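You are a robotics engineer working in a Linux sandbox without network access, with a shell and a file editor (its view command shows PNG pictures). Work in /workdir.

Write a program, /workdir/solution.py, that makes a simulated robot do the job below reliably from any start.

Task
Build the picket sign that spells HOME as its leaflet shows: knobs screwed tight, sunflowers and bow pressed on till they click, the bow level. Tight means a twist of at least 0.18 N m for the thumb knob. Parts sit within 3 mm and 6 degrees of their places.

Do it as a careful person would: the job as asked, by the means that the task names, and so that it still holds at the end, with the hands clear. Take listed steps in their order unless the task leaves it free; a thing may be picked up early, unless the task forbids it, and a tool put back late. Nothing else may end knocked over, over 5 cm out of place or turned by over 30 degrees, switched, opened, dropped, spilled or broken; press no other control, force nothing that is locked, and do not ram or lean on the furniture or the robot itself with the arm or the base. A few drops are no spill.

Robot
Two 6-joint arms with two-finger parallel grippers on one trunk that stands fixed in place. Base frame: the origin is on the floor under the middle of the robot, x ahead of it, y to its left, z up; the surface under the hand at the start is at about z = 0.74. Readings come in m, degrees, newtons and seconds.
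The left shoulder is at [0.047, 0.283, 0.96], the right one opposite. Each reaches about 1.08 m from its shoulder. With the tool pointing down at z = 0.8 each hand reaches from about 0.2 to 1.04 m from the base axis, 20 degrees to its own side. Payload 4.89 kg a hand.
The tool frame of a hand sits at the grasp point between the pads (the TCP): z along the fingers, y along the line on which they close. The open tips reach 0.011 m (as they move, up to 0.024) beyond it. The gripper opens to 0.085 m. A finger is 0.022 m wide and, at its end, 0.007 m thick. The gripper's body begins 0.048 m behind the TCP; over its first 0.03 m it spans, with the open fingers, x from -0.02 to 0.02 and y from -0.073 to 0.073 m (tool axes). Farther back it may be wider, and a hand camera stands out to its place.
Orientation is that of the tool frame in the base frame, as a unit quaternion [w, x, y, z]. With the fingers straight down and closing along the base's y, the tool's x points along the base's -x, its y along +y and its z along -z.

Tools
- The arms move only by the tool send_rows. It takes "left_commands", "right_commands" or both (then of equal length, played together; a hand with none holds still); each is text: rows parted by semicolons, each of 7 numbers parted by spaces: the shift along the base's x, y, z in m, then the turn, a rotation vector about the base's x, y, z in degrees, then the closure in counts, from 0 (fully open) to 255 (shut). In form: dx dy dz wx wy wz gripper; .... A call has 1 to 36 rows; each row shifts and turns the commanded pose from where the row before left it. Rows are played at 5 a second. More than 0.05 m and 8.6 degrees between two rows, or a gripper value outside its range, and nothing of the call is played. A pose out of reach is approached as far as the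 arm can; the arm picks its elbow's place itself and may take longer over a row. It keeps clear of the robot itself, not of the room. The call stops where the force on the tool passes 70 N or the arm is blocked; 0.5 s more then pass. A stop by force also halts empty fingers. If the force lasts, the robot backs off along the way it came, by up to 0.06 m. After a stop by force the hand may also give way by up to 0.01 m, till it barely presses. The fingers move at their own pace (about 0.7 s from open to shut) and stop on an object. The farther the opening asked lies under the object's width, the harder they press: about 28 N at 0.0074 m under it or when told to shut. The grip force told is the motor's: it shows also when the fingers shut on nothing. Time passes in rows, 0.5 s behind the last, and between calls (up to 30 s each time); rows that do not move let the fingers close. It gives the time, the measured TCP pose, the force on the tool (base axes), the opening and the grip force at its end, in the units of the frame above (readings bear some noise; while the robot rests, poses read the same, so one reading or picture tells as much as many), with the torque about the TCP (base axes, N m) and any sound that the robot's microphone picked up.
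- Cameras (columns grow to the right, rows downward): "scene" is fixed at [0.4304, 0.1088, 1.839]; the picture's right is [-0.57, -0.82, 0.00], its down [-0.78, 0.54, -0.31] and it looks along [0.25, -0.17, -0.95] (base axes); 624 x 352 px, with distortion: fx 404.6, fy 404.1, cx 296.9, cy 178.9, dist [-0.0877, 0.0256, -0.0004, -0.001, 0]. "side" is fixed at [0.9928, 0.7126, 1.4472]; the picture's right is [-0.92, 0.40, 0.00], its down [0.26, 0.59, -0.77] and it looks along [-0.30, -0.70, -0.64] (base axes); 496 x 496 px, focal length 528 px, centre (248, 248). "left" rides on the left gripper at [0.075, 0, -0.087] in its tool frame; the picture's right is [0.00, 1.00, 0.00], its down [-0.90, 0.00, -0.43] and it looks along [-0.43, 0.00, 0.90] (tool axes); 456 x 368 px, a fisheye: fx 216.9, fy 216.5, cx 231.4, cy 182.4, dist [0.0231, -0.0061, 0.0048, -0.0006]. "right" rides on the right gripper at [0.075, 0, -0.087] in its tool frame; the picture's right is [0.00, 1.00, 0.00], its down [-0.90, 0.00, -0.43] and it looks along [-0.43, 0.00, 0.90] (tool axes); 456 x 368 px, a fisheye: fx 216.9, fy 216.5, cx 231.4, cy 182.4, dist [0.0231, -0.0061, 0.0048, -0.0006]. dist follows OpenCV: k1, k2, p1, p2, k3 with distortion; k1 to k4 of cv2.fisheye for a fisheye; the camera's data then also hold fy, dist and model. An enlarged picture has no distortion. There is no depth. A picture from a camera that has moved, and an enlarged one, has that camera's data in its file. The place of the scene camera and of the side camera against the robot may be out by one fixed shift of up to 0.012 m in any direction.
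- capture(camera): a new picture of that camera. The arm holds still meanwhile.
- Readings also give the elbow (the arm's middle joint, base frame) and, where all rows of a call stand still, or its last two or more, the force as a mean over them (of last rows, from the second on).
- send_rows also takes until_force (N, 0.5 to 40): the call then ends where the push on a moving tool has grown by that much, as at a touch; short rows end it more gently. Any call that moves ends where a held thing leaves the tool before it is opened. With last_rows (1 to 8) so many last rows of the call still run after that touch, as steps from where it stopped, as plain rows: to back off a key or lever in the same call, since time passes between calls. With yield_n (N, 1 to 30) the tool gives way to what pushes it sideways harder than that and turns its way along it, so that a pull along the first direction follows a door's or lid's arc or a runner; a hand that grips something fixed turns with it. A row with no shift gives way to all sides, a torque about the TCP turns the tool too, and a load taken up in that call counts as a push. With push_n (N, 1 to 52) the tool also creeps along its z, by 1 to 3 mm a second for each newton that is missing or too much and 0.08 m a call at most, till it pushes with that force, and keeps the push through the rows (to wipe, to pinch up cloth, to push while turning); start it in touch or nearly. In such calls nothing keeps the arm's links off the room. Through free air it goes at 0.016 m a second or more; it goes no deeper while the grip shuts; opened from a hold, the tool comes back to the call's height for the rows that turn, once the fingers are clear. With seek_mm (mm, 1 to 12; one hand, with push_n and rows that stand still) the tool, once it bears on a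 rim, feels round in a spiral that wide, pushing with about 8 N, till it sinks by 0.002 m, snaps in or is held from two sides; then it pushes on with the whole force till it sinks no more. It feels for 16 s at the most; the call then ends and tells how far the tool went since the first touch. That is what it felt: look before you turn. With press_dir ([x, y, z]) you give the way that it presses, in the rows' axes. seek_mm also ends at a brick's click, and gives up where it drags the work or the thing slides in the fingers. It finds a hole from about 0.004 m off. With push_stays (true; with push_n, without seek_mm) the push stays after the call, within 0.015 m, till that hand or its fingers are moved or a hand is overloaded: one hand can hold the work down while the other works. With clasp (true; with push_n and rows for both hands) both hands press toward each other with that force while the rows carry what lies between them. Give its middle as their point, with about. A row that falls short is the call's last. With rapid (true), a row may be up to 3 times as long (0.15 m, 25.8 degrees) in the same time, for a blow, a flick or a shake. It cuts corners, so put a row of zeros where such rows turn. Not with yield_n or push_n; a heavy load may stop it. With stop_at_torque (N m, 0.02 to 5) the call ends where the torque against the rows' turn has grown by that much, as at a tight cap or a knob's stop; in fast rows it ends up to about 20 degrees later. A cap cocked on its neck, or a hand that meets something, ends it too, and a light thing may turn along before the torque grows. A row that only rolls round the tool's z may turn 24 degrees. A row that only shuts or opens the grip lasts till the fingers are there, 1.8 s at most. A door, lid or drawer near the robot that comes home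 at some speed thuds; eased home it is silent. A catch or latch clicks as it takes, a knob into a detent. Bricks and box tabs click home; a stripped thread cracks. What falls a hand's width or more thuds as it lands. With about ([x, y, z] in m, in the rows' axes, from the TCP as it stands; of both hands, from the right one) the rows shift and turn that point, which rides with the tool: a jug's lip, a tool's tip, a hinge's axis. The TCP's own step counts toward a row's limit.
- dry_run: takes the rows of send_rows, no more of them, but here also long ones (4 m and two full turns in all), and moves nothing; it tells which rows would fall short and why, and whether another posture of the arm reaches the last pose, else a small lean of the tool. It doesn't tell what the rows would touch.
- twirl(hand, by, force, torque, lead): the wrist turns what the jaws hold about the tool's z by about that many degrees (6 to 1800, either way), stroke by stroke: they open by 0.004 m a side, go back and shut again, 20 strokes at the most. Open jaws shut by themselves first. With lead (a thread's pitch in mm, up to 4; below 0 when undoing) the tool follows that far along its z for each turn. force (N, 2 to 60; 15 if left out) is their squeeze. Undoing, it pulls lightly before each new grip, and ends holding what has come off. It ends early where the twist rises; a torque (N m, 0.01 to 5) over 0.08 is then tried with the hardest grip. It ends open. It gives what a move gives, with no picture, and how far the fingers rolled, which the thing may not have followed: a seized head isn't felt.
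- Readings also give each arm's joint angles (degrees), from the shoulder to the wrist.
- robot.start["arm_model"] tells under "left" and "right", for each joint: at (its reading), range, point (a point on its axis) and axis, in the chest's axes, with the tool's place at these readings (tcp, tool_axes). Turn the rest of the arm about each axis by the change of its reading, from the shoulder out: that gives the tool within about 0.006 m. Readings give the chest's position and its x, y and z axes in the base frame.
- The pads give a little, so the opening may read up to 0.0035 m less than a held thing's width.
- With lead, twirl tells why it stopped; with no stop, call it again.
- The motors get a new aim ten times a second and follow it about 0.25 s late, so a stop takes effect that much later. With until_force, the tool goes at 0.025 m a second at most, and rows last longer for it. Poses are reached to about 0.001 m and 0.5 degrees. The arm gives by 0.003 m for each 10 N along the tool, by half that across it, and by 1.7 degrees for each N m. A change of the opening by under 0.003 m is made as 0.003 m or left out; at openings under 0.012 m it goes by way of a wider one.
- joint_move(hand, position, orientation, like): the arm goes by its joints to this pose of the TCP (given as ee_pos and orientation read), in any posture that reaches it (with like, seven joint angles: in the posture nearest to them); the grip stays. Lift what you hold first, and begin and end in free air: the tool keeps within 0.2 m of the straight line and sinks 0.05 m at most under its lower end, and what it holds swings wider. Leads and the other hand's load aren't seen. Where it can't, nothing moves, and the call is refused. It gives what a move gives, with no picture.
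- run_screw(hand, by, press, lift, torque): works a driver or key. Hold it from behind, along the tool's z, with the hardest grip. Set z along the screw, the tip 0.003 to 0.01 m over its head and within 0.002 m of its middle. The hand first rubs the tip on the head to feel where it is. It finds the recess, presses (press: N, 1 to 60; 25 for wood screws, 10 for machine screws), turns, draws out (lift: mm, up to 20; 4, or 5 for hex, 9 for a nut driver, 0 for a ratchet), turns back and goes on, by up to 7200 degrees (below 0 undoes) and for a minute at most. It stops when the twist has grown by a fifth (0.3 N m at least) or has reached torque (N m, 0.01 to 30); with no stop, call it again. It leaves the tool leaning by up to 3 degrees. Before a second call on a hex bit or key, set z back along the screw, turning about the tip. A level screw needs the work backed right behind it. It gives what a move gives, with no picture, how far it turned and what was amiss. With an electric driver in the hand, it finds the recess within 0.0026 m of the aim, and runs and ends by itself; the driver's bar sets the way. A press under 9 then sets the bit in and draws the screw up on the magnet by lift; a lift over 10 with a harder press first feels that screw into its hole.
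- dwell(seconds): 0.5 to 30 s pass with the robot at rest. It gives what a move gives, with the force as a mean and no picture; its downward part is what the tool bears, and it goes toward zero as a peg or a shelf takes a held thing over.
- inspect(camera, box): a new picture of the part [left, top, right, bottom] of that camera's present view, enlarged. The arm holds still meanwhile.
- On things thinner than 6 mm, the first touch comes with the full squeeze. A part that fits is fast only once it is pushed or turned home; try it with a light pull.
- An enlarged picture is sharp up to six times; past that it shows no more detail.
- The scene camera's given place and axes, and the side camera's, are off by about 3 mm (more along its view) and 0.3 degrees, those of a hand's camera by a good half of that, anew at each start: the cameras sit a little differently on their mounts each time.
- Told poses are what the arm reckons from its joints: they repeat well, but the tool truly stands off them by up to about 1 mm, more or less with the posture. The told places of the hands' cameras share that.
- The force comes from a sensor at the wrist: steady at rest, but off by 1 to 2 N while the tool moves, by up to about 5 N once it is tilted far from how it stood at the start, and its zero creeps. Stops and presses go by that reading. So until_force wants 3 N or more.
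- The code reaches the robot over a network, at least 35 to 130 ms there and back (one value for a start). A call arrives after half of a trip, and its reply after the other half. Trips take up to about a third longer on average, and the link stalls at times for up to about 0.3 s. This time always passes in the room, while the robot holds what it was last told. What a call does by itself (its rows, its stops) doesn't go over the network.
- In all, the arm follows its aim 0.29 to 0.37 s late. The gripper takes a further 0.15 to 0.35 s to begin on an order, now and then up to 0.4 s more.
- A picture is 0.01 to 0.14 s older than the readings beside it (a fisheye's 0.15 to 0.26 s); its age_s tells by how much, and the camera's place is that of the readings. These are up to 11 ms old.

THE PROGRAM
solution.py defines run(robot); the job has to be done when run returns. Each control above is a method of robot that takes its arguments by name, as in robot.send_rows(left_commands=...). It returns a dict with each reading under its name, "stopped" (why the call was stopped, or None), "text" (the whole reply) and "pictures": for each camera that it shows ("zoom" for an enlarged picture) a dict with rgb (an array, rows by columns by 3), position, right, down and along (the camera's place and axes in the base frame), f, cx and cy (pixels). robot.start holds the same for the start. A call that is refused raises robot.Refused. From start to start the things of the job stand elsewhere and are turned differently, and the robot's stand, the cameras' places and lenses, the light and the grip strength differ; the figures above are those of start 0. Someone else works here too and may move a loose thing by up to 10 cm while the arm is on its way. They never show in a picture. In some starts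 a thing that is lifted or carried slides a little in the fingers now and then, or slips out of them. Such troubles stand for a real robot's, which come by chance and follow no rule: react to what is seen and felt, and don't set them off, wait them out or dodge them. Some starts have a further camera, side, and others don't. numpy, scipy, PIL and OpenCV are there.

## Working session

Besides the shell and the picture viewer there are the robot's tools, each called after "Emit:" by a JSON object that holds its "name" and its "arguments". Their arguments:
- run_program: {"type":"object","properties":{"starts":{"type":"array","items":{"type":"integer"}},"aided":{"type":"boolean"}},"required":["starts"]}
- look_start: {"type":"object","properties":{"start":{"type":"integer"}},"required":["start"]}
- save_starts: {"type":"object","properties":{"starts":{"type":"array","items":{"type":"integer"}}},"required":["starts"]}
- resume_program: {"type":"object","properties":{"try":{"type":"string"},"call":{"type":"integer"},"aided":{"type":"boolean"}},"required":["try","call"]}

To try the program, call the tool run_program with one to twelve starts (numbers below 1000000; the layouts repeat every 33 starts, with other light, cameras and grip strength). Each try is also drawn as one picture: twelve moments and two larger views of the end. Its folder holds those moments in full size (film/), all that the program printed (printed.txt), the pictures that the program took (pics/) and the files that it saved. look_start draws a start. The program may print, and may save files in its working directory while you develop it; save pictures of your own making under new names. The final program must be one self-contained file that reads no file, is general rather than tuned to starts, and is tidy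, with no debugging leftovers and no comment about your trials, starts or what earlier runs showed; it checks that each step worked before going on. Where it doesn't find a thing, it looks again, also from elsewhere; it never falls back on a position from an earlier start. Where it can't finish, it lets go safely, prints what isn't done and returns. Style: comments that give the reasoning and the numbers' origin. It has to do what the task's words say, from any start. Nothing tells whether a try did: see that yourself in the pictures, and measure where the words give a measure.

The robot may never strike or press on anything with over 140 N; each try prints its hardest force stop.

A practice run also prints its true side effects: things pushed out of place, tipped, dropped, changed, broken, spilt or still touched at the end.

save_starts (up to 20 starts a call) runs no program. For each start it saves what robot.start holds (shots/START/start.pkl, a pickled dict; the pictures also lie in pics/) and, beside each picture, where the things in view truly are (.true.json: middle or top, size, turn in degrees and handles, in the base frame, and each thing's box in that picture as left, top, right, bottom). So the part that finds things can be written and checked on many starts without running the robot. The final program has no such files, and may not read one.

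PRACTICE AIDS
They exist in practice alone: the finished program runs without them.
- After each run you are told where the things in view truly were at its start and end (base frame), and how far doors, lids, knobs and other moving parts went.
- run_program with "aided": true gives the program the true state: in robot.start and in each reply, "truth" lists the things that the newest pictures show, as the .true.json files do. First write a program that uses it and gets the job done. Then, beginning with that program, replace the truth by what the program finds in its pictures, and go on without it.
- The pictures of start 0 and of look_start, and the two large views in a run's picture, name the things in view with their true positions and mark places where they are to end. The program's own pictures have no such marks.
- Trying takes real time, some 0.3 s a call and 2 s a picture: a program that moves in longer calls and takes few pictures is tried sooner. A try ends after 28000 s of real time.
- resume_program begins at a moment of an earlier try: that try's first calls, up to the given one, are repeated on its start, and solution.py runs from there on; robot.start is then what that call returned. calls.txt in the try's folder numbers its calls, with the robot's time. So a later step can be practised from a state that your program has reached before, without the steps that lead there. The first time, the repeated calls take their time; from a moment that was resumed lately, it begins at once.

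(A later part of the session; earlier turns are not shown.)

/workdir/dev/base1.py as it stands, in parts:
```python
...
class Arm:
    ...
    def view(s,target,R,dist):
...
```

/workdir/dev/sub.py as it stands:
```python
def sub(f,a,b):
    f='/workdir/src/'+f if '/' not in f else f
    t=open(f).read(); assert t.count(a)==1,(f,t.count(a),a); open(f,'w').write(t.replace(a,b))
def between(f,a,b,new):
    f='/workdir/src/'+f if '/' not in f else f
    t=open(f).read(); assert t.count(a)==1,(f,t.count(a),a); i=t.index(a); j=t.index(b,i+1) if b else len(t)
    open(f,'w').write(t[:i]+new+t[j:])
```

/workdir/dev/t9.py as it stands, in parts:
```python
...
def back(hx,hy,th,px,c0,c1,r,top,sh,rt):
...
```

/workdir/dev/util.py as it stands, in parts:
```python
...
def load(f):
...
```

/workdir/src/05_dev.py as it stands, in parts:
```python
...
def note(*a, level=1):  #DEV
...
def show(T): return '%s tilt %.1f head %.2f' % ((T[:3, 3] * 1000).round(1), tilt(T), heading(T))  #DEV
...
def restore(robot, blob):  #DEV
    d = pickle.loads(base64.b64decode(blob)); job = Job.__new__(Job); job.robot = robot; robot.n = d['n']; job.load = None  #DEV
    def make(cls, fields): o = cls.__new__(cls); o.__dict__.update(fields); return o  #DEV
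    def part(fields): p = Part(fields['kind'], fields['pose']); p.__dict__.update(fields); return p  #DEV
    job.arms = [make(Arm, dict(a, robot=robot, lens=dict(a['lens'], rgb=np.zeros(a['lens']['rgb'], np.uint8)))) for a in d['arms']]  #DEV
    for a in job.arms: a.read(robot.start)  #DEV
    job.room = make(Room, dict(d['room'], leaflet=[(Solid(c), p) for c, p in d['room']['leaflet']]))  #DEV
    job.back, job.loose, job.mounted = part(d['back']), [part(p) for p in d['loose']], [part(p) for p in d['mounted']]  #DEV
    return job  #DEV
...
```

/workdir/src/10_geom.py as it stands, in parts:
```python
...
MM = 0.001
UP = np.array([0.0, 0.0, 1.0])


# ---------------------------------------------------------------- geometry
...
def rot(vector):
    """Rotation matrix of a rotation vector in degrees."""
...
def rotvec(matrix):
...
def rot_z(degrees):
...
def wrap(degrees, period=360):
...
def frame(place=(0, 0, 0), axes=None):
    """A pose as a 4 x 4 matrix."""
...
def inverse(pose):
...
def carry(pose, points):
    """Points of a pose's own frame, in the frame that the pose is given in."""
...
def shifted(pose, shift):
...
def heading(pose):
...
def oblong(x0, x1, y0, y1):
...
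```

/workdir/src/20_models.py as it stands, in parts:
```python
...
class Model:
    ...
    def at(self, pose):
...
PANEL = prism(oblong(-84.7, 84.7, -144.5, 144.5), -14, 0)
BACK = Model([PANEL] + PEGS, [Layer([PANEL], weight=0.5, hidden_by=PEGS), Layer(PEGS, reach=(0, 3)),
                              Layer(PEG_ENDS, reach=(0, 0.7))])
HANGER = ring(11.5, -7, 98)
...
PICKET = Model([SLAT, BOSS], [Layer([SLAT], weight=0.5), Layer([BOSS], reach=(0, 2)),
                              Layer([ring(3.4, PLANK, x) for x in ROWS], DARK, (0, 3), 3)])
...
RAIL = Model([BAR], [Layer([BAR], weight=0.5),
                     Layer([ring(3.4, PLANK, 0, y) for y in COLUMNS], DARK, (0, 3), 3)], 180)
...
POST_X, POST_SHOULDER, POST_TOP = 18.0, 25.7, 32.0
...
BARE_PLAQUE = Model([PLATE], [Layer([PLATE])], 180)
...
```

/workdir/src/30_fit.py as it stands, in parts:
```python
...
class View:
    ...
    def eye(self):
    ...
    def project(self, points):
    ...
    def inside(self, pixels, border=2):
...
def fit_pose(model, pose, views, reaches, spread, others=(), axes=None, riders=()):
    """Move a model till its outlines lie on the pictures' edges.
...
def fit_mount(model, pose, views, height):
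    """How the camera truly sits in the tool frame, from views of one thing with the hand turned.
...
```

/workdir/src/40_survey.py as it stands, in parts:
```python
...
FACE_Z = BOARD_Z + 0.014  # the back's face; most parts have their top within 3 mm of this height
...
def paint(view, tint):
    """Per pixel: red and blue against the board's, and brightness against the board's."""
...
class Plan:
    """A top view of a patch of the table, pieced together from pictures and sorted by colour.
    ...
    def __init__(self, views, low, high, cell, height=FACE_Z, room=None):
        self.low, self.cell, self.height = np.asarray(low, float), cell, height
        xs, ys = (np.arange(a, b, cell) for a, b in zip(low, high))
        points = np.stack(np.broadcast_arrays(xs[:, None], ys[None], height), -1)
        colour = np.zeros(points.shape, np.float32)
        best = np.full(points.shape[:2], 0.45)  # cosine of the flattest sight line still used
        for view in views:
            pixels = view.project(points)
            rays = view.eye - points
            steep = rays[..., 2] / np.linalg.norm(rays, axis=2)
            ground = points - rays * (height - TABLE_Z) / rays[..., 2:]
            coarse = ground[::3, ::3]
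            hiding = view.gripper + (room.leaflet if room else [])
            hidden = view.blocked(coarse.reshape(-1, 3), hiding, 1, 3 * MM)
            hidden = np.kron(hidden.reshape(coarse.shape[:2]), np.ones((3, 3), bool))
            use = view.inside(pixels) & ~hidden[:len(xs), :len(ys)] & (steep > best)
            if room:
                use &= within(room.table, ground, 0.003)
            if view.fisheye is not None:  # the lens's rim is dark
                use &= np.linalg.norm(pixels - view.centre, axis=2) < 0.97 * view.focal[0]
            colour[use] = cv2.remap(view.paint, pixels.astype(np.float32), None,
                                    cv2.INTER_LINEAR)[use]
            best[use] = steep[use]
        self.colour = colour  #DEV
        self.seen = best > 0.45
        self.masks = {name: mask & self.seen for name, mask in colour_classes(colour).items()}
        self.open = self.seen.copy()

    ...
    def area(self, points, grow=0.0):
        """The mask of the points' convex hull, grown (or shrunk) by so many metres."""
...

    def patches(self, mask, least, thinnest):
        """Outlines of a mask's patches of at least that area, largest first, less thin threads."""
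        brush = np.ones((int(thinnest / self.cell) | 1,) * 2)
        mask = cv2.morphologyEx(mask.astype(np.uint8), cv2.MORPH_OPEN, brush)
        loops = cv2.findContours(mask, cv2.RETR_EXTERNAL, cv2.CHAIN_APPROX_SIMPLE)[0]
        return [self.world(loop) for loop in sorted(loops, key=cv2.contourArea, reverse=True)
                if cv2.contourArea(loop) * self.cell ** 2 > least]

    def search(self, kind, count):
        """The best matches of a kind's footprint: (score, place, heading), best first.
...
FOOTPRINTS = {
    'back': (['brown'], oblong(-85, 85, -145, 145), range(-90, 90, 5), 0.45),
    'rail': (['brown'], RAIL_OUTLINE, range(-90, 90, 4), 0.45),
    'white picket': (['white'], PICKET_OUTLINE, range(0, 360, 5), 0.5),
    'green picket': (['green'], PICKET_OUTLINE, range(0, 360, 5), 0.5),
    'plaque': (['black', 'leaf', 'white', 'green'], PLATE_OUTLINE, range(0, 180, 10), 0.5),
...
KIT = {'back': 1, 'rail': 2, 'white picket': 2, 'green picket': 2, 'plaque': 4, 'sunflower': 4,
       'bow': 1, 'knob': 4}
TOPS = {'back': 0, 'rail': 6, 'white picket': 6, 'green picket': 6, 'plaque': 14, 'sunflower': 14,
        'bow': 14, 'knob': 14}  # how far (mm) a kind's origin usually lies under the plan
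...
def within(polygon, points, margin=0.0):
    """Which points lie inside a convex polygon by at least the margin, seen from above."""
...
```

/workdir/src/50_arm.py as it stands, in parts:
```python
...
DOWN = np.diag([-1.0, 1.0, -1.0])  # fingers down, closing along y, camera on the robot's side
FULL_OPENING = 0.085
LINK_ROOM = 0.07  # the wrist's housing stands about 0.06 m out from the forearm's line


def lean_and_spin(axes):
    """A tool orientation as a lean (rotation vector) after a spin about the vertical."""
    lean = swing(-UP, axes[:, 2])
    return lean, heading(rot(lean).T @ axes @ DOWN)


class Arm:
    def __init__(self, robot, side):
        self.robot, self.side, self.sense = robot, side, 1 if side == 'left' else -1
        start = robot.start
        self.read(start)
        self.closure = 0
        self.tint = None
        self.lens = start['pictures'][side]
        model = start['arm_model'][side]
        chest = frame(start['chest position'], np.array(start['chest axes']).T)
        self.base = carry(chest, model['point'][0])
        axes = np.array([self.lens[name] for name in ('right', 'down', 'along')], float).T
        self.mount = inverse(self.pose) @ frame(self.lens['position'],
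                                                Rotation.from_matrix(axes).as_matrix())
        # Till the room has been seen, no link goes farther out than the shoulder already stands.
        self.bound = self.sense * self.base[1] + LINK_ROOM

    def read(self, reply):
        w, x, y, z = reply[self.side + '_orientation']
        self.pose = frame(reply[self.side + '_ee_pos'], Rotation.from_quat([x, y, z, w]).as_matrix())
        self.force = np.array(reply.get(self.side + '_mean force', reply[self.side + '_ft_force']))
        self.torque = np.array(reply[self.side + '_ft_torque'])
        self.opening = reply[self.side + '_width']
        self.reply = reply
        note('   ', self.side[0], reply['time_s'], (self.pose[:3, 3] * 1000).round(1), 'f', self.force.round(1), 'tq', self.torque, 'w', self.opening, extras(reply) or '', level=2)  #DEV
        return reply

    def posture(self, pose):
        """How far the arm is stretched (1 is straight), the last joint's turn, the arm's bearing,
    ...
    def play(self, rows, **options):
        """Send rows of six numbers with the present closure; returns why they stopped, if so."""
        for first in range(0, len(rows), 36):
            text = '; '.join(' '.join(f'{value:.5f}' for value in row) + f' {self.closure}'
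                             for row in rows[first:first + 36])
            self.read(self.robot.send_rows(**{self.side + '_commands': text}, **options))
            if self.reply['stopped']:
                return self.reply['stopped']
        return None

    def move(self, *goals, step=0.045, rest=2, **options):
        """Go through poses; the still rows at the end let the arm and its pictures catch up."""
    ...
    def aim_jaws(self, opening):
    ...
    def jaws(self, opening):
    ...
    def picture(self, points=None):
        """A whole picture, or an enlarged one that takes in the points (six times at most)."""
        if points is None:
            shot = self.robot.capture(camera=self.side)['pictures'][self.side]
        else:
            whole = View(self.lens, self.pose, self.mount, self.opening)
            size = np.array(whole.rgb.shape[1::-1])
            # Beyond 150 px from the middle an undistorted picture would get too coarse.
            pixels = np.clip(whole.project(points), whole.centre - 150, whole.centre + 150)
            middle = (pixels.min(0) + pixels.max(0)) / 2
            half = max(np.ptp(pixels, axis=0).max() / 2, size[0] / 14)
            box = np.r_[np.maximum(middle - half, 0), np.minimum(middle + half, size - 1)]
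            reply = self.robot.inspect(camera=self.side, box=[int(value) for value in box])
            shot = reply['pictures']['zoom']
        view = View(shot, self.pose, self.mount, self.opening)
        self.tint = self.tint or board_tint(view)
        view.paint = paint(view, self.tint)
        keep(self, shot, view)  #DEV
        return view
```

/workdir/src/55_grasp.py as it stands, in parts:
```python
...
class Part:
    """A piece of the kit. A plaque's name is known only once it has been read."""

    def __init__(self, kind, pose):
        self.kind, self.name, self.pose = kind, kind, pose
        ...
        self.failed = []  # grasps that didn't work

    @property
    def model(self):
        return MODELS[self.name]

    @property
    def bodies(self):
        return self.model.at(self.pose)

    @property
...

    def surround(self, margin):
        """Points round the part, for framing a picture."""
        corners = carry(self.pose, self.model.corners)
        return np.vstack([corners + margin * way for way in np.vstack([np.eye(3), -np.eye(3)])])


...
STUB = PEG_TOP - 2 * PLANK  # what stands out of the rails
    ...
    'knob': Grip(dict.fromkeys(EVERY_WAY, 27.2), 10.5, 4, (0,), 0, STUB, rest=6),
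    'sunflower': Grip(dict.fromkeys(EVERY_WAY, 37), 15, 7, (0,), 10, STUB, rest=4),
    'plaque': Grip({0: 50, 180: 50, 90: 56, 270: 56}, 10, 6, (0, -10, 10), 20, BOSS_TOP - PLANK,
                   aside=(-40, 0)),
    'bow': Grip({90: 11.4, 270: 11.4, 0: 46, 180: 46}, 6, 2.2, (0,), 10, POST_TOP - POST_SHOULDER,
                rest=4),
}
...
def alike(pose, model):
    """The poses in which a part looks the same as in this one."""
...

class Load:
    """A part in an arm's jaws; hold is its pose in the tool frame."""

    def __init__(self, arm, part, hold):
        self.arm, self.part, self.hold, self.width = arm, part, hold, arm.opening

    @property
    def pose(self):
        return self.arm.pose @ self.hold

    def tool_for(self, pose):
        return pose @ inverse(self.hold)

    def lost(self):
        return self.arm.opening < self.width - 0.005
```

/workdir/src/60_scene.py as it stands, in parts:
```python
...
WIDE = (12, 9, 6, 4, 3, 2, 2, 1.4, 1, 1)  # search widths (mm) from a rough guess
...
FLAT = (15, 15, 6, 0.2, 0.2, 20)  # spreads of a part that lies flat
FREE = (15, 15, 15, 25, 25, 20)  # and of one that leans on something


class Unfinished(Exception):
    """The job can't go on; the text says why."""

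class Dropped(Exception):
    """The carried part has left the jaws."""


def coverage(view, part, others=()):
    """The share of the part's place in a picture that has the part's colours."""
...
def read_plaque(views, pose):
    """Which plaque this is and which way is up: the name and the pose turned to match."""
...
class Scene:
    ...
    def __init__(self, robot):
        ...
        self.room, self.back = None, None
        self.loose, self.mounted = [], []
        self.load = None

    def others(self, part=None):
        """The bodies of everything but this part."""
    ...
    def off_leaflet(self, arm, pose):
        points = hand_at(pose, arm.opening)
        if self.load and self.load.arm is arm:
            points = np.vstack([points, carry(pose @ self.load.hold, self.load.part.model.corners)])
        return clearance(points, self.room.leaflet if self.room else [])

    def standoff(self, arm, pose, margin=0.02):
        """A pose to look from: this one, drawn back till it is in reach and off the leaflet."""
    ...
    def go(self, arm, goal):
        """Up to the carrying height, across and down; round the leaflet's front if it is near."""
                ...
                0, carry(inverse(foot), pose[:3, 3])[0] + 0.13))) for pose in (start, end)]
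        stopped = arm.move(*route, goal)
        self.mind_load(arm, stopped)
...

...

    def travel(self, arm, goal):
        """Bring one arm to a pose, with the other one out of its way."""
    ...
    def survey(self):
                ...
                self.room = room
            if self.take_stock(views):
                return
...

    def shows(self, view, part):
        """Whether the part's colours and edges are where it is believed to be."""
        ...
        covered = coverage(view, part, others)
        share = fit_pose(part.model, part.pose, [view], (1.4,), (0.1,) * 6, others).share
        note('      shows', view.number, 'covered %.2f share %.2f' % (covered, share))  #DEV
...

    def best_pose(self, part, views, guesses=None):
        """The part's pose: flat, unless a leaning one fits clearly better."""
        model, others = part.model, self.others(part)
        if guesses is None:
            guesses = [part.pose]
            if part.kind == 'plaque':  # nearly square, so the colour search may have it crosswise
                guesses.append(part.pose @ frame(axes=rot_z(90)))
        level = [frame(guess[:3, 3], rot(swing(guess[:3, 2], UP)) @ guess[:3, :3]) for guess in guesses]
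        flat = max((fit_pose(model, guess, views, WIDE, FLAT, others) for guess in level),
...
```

```bash
cd /workdir && cp -r src dev/src_014 && cat > /tmp/e1.py <<'EOF'
exec(open('/workdir/dev/sub.py').read())
# ---- arm
sub('50_arm.py','''def lean_and_spin(axes):''','''class Dropped(Exception):
    """The carried part has left the jaws."""


def lean_and_spin(axes):''')
sub('50_arm.py','''        start = robot.start
        self.read(start)
''','''        self.load, self.heard = None, ''
        start = robot.start
        self.read(start)
''')
sub('50_arm.py','''        self.force = np.array(reply.get(self.side + '_mean force', reply[self.side + '_ft_force']))
        self.torque = np.array(reply[self.side + '_ft_torque'])
''','''        self.force = np.array(reply.get(self.side + '_mean force', reply[self.side + '_ft_force']))
        self.heard += str(reply.get('heard') or '')
        self.torque = np.array(reply[self.side + '_ft_torque'])  #DEV
''')
sub('50_arm.py','''            if self.reply['stopped']:
                return self.reply['stopped']
        return None
''','''            stopped = self.reply['stopped'] or ''
            # Jaws that have shut by 5 mm more are empty, even before the robot says so.
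            if self.load and (LEFT_THE_TOOL in stopped or self.opening < self.load.width - 0.005):
                raise Dropped
            if stopped:
                return stopped
        return ''
''')
sub('50_arm.py','''LINK_ROOM = 0.07''','''LEFT_THE_TOOL = 'left the tool'  # the robot's words for a thing that has slipped out
LINK_ROOM = 0.07''')
sub('50_arm.py','''        view.paint = paint(view, self.tint)
''','''        view.paint = paint(view, self.tint)
        view.load = self.load.part.model.at(self.load.pose) if self.load else []
''')
# ---- grasp
sub('55_grasp.py',"7, (0,), 10, STUB, rest=4)","7, (0,), 10, STUB, rest=1.6)")
sub('55_grasp.py','''POST_TOP - POST_SHOULDER,
                rest=4),''','''POST_TOP - POST_SHOULDER),''')
between('55_grasp.py','class Load:',None,'''class Load:
    """A part in an arm's jaws; hold is its pose in the tool frame, origin where it lay."""

    def __init__(self, arm, part, hold):
        self.arm, self.part, self.hold = arm, part, hold
        self.width, self.origin = arm.opening, part.pose

    @property
    def pose(self):
        return self.arm.pose @ self.hold

    def tool_for(self, pose):
        return pose @ inverse(self.hold)
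''')
sub('55_grasp.py','''    @property
    def middle(self):
        return carry(self.pose, self.model.middle)
''','''    @property
    def middle(self):
        return carry(self.pose, self.model.middle)

    @property
    def corners(self):
        return carry(self.pose, self.model.corners)
''')
sub('55_grasp.py','''        corners = carry(self.pose, self.model.corners)
        return np.vstack([corners + margin * way for way in np.vstack([np.eye(3), -np.eye(3)])])''','''        return np.vstack([self.corners + margin * way for way in SIX_WAYS])''')
sub('10_geom.py','UP = np.array([0.0, 0.0, 1.0])\n','UP = np.array([0.0, 0.0, 1.0])\nSIX_WAYS = np.vstack([np.eye(3), -np.eye(3)])\n')
# ---- survey
sub('40_survey.py',"hiding = view.gripper + (room.leaflet if room else [])","hiding = view.gripper + view.load + (room.leaflet if room else [])")
sub('40_survey.py','''    def patches(self, mask, least, thinnest):''','''    def explain(self, parts, eye):
        """Take known parts' own colours out of the masks, so that what lies on them still shows.
        Later parts cover earlier ones."""
        covered = np.zeros(self.seen.shape, bool)
        for part in parts[::-1]:
            rays = part.corners - eye
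            corners = eye + rays * (self.height - eye[2]) / rays[:, 2:]
            for name in FOOTPRINTS[part.kind][0]:
                self.masks[name] &= covered | ~self.area(corners, 0.003)
            covered |= self.area(corners, -0.005)

    def patches(self, mask, least, thinnest):''')
sub('40_survey.py','''    'rail': (['brown'], RAIL''','''    'sign': (['brown', 'white', 'green', 'black', 'leaf', 'yellow', 'red'],
             oblong(-85, 85, -145, 145), range(-90, 90, 3), 0.35),
    'rail': (['brown'], RAIL''')
# ---- scene
sub('60_scene.py','''class Dropped(Exception):
    """The carried part has left the jaws."""


''','')
sub('60_scene.py','''        self.loose, self.mounted = [], []
        self.load = None
''','''        self.loose, self.mounted = [], []
''')
sub('60_scene.py','''        if self.load and self.load.arm is arm:
            points = np.vstack([points, carry(pose @ self.load.hold, self.load.part.model.corners)])''','''        if arm.load:
            points = np.vstack([points, carry(pose @ arm.load.hold, arm.load.part.model.corners)])''')
between('60_scene.py','        stopped = arm.move(*route, goal)','    def travel(','''        stopped = arm.move(*route, goal, step=0.03 if arm.load else 0.045)
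        if LEFT_THE_TOOL in stopped:  # late news of a part that is already known to be gone
            self.go(arm, goal)
        elif stopped:
            raise Unfinished(f'the {arm.side} arm met something on its way')

''')
between('60_scene.py','''            if self.take_stock(views):''','''    def shows(self, view, part):''','''            missing = self.take_stock(views)
            if not missing:
                return
        if self.back is None:
            raise Unfinished("the sign's back wasn't found")
        # What isn't on the table may have fallen onto the sign.
        for arm, kind in itertools.product(self.arms, missing):
            part = Part(kind, shifted(self.back.pose, [0, 0.07 * arm.sense, 0]))
            if (sum(other.kind == kind for other in self.loose + self.mounted) < KIT[kind]
                    and self.refind(part, self.overlook(arm, part))):
                self.loose.append(part)

    def take_stock(self, views):
        """List the loose parts; returns the kinds of which some are missing."""
        plan = Plan(views, self.room.table.min(0), self.room.table.max(0), 0.002, room=self.room)
        known = self.mounted + [self.back] if self.back else []
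        for part in known:
            plan.open &= ~plan.area(part.surround(0.004))
        self.loose, missing = [], []
        for kind, count in KIT.items():
            count -= sum(part.kind == kind for part in known)
            matches = plan.search(kind, count) if count else []
            if len(matches) < count:
                missing.append(kind)
            note('  stock', kind, [(round(float(s), 2), (p[:2] * 1000).round().tolist(), float(h)) for s, p, h in matches])  #DEV
            for _, place, turn in matches:
                part = Part(kind, frame(place - UP * TOPS[kind] * MM, rot_z(turn)))
                if kind == 'back':
                    self.back = part
                else:
                    self.loose.append(part)
        return missing

    # ---- keeping track of the sign

    def calibrate(self, arm):
        """Fit the camera's mount and the back's pose to views from all round the back."""
        for _ in range(3):
            views = []
            bearing = arm.posture(frame(self.back.middle, DOWN))[2]
            for spin, pitch in ((0, 0), (75, 0), (150, 0), (0, 20), (-75, 0), (-150, 0)):
                axes = rot_z(spin + bearing) @ rot([0, pitch, 0]) @ DOWN
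                self.travel(arm, self.standoff(arm, frame(self.back.middle - 0.13 * axes[:, 2], axes)))
                views.append(arm.picture(self.back.surround(0.01)))
            pose = fit_pose(BACK, self.back.pose, views, WIDE[:5], FLAT).pose
            mount, pose = fit_mount(BACK, pose, views, FACE_Z)
            shares = [fit_pose(BACK, pose, [view], (1,), STILL).share for view in views]
            note('calibrated', arm.side, mount[:3, 3] * 1000, rotvec(mount[:3, :3]), show(pose), np.array(shares))  #DEV
            if min(shares) > 0.4 * max(shares) > 0.12:  # it lay still for all of them
                break
            self.find_sign(arm)
        else:
            raise Unfinished("the sign's back couldn't be measured")
        # The brass hanger marks the sign's top: it is yellower than the board on the other side.
        ends = alike(pose, BARE_PLAQUE)
        blues = [np.mean([view.paint[tuple(np.round(pixel[::-1]).astype(int))][1] for view in views
                          for pixel in view.project(carry(end, HANGER)) if view.inside(pixel)])
                 for end in ends]
        note('    hanger', np.array(blues))  #DEV
        arm.mount, self.back.pose = mount, ends[int(np.argmin(blues))]

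    def move_sign(self, pose):
        self.back.pose = frame(np.r_[pose[:2, 3], FACE_Z], rot_z(heading(pose)))
        for part in self.mounted:
            part.pose = self.back.pose @ part.seat

    def fit_sign(self, views, guess):
        self.move_sign(guess)
        riders = [(part.model, part.pose, self.others(part))
                  for part in self.mounted if part.model in (PICKET, RAIL)]
        return fit_pose(BACK, guess, views, (3, 2, 2, 1.4, 1.4), (3, 3, 0.1, 0.02, 0.02, 1.5),
                        self.others(self.back), riders=riders)

    def follow_sign(self, views, shifts=(-5, 0, 5)):
        """Keep track of the sign, which slides a little as it is worked on; False if it is gone.

        A wide search would take a shadow's edge for the back's, so several narrow ones are made.
        """
        before = self.back.pose
        fit = self.fit_sign(views, before)
        note('    sign', [v.number for v in views], (fit.pose - before)[:3, 3] * 1000, 'turn %.2f' % (heading(fit.pose) - heading(before)), 'share %.2f' % fit.share, fit.count)  #DEV
        if fit.share < 0.38 or len(shifts) > 3:
            guesses = [before @ frame((x * MM, y * MM, 0), rot_z(turn))
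                       for x, y, turn in itertools.product(shifts, (-5, 0, 5), (-2.5, 0, 2.5))]
            fit = max((self.fit_sign(views, guess) for guess in guesses), key=lambda fit: fit.share)
            note('    sign search', (fit.pose - before)[:3, 3] * 1000, 'turn %.2f' % (heading(fit.pose) - heading(before)), 'share %.2f' % fit.share, fit.count)  #DEV
        self.move_sign(fit.pose if fit.share > 0.3 else before)
        return fit.share > 0.3

    def find_sign(self, arm):
        """Search for the sign from three sides, as someone may have moved it by up to 0.1 m."""
        views, middle = [], self.back.middle
        for offset in ([0, 0.12, 0.22], [0.1, 0, 0.22], [0, -0.12, 0.22]):
            self.travel(arm, self.standoff(arm, frame(middle + offset, DOWN)))
            views.append(arm.picture())
        plan = Plan(views, middle[:2] - 0.28, middle[:2] + 0.28, 0.002, room=self.room)
        for part in self.loose:
            if not (arm.load and arm.load.part is part):
                plan.open &= ~plan.area(part.corners, 0.003)
        for _, place, turn in plan.search('sign', 1):
            before = heading(self.back.pose)
            self.move_sign(frame(place, rot_z(before + wrap(turn - before, 180))))
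            note('    FIND SIGN', show(self.back.pose))  #DEV
            # The pickets' tips draw the colour match toward the sign's top.
            if self.follow_sign(views, (-15, -10, -5, 0, 5)):
                return
        raise Unfinished("the sign isn't to be seen")

    # ---- measuring a loose part

    def overlook(self, arm, part, spin=0):
        """A whole picture from over a part, with the fingers spread out of the way."""
        if arm.opening < 0.06:
            arm.aim_jaws(FULL_OPENING)
        self.travel(arm, self.standoff(arm, frame(part.middle + 0.16 * UP, rot_z(spin) @ DOWN)))
        return arm.picture()

    def refind(self, part, view):
        """Search a wide picture for a part, which someone may have moved by up to 0.1 m."""
        half = 0.115 + part.model.radius
        plan = Plan([view], part.middle[:2] - half, part.middle[:2] + half, 0.0015, room=self.room)
        plan.explain([other for other in [self.back] + self.mounted + self.loose if other is not part],
                     view.eye)
        matches = plan.search(part.kind, 1)
        note('    refind', [(round(float(s), 2), ((p - part.middle)[:2] * 1000).round().tolist(), float(h)) for s, p, h in matches])  #DEV
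        for _, place, turn in matches:
            part.name = part.kind
            part.pose = frame(place - UP * TOPS[part.kind] * MM, rot_z(turn))
        return bool(matches)

    def locate(self, part, arm, spin=0):
        """Measure a loose part's pose from three sides; gives the pictures, or None if it's gone."""
        wide = self.overlook(arm, part, spin)
        if not self.refind(part, wide):
            return None
        views, height = [wide], max(0.1, part.model.radius)
        for offset in ([-0.04, 0.06 * arm.sense, height], [0.04, -0.06 * arm.sense, height]):
            pose = frame(part.middle + rot_z(spin) @ offset, rot_z(spin) @ DOWN)
            self.travel(arm, self.standoff(arm, pose))
            views.append(arm.picture(part.surround(0.025 if self.on_sign(part) else 0.012)))
        fit = self.best_pose(part, views, self.first_guesses(part, wide))
        if part.kind == 'plaque':
            part.name, part.pose = read_plaque(views[1:], fit.pose)
            fit = self.best_pose(part, views, [part.pose])
        part.pose = fit.pose
        there = all(self.shows(view, part) for view in views[1:])
        note('  located', part.name, show(part.pose), 'share %.2f' % fit.share, 'views', views[0].number, '' if there else 'NOT THERE')  #DEV
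        return views if there else None

    def on_sign(self, part):
        return within(carry(self.back.pose, PANEL.corners)[:, :2], part.corners).any()

    def first_guesses(self, part, view):
        """Poses that fit the colour match, which knows neither the height nor a plaque's way up."""
        ray = (view.eye - part.middle) / (view.eye - part.middle)[2]
        heights = (0, 0.014, 0.028, 0.042) if self.on_sign(part) else (0,)
        turns = (0, 90) if part.kind == 'plaque' else (0,)
        return [shifted(part.pose, ray * height) @ frame(axes=rot_z(turn))
                for height in heights for turn in turns]

''')
sub('60_scene.py','''    def best_pose(self, part, views, guesses=None):''','''    def best_pose(self, part, views, guesses):''')
sub('60_scene.py','''        if guesses is None:
            guesses = [part.pose]
            if part.kind == 'plaque':  # nearly square, so the colour search may have it crosswise
                guesses.append(part.pose @ frame(axes=rot_z(90)))
''','')
sub('60_scene.py','''FREE = (15, 15, 15, 25, 25, 20)  # and of one that leans on something
''','''FREE = (15, 15, 15, 25, 25, 20)  # of one that leans on something
STILL = (0.1,) * 6  # and of one whose pose is only to be tested
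''')
sub('60_scene.py',"(1.4,), (0.1,) * 6, others)","(1.4,), STILL, others)")
sub('05_dev.py',"job.robot = robot; robot.n = d['n']; job.load = None","job.robot = robot; robot.n = d['n']; job.doubts = []")
sub('05_dev.py',"dict(a, robot=robot, lens=","dict(a, robot=robot, load=None, heard='', lens=")
EOF
python3 /tmp/e1.py && sed -n 1,12p src/00* 2>/dev/null; head -12 src/10_geom.py; ls src
```

```text
import functools
import itertools

import cv2
import numpy as np
from scipy.ndimage import gaussian_filter
from scipy.spatial import ConvexHull
from scipy.spatial.transform import Rotation

MM = 0.001
UP = np.array([0.0, 0.0, 1.0])
SIX_WAYS = np.vstack([np.eye(3), -np.eye(3)])
05_dev.py
10_geom.py
20_models.py
30_fit.py
40_survey.py
50_arm.py
55_grasp.py
60_scene.py
70_job.py
```

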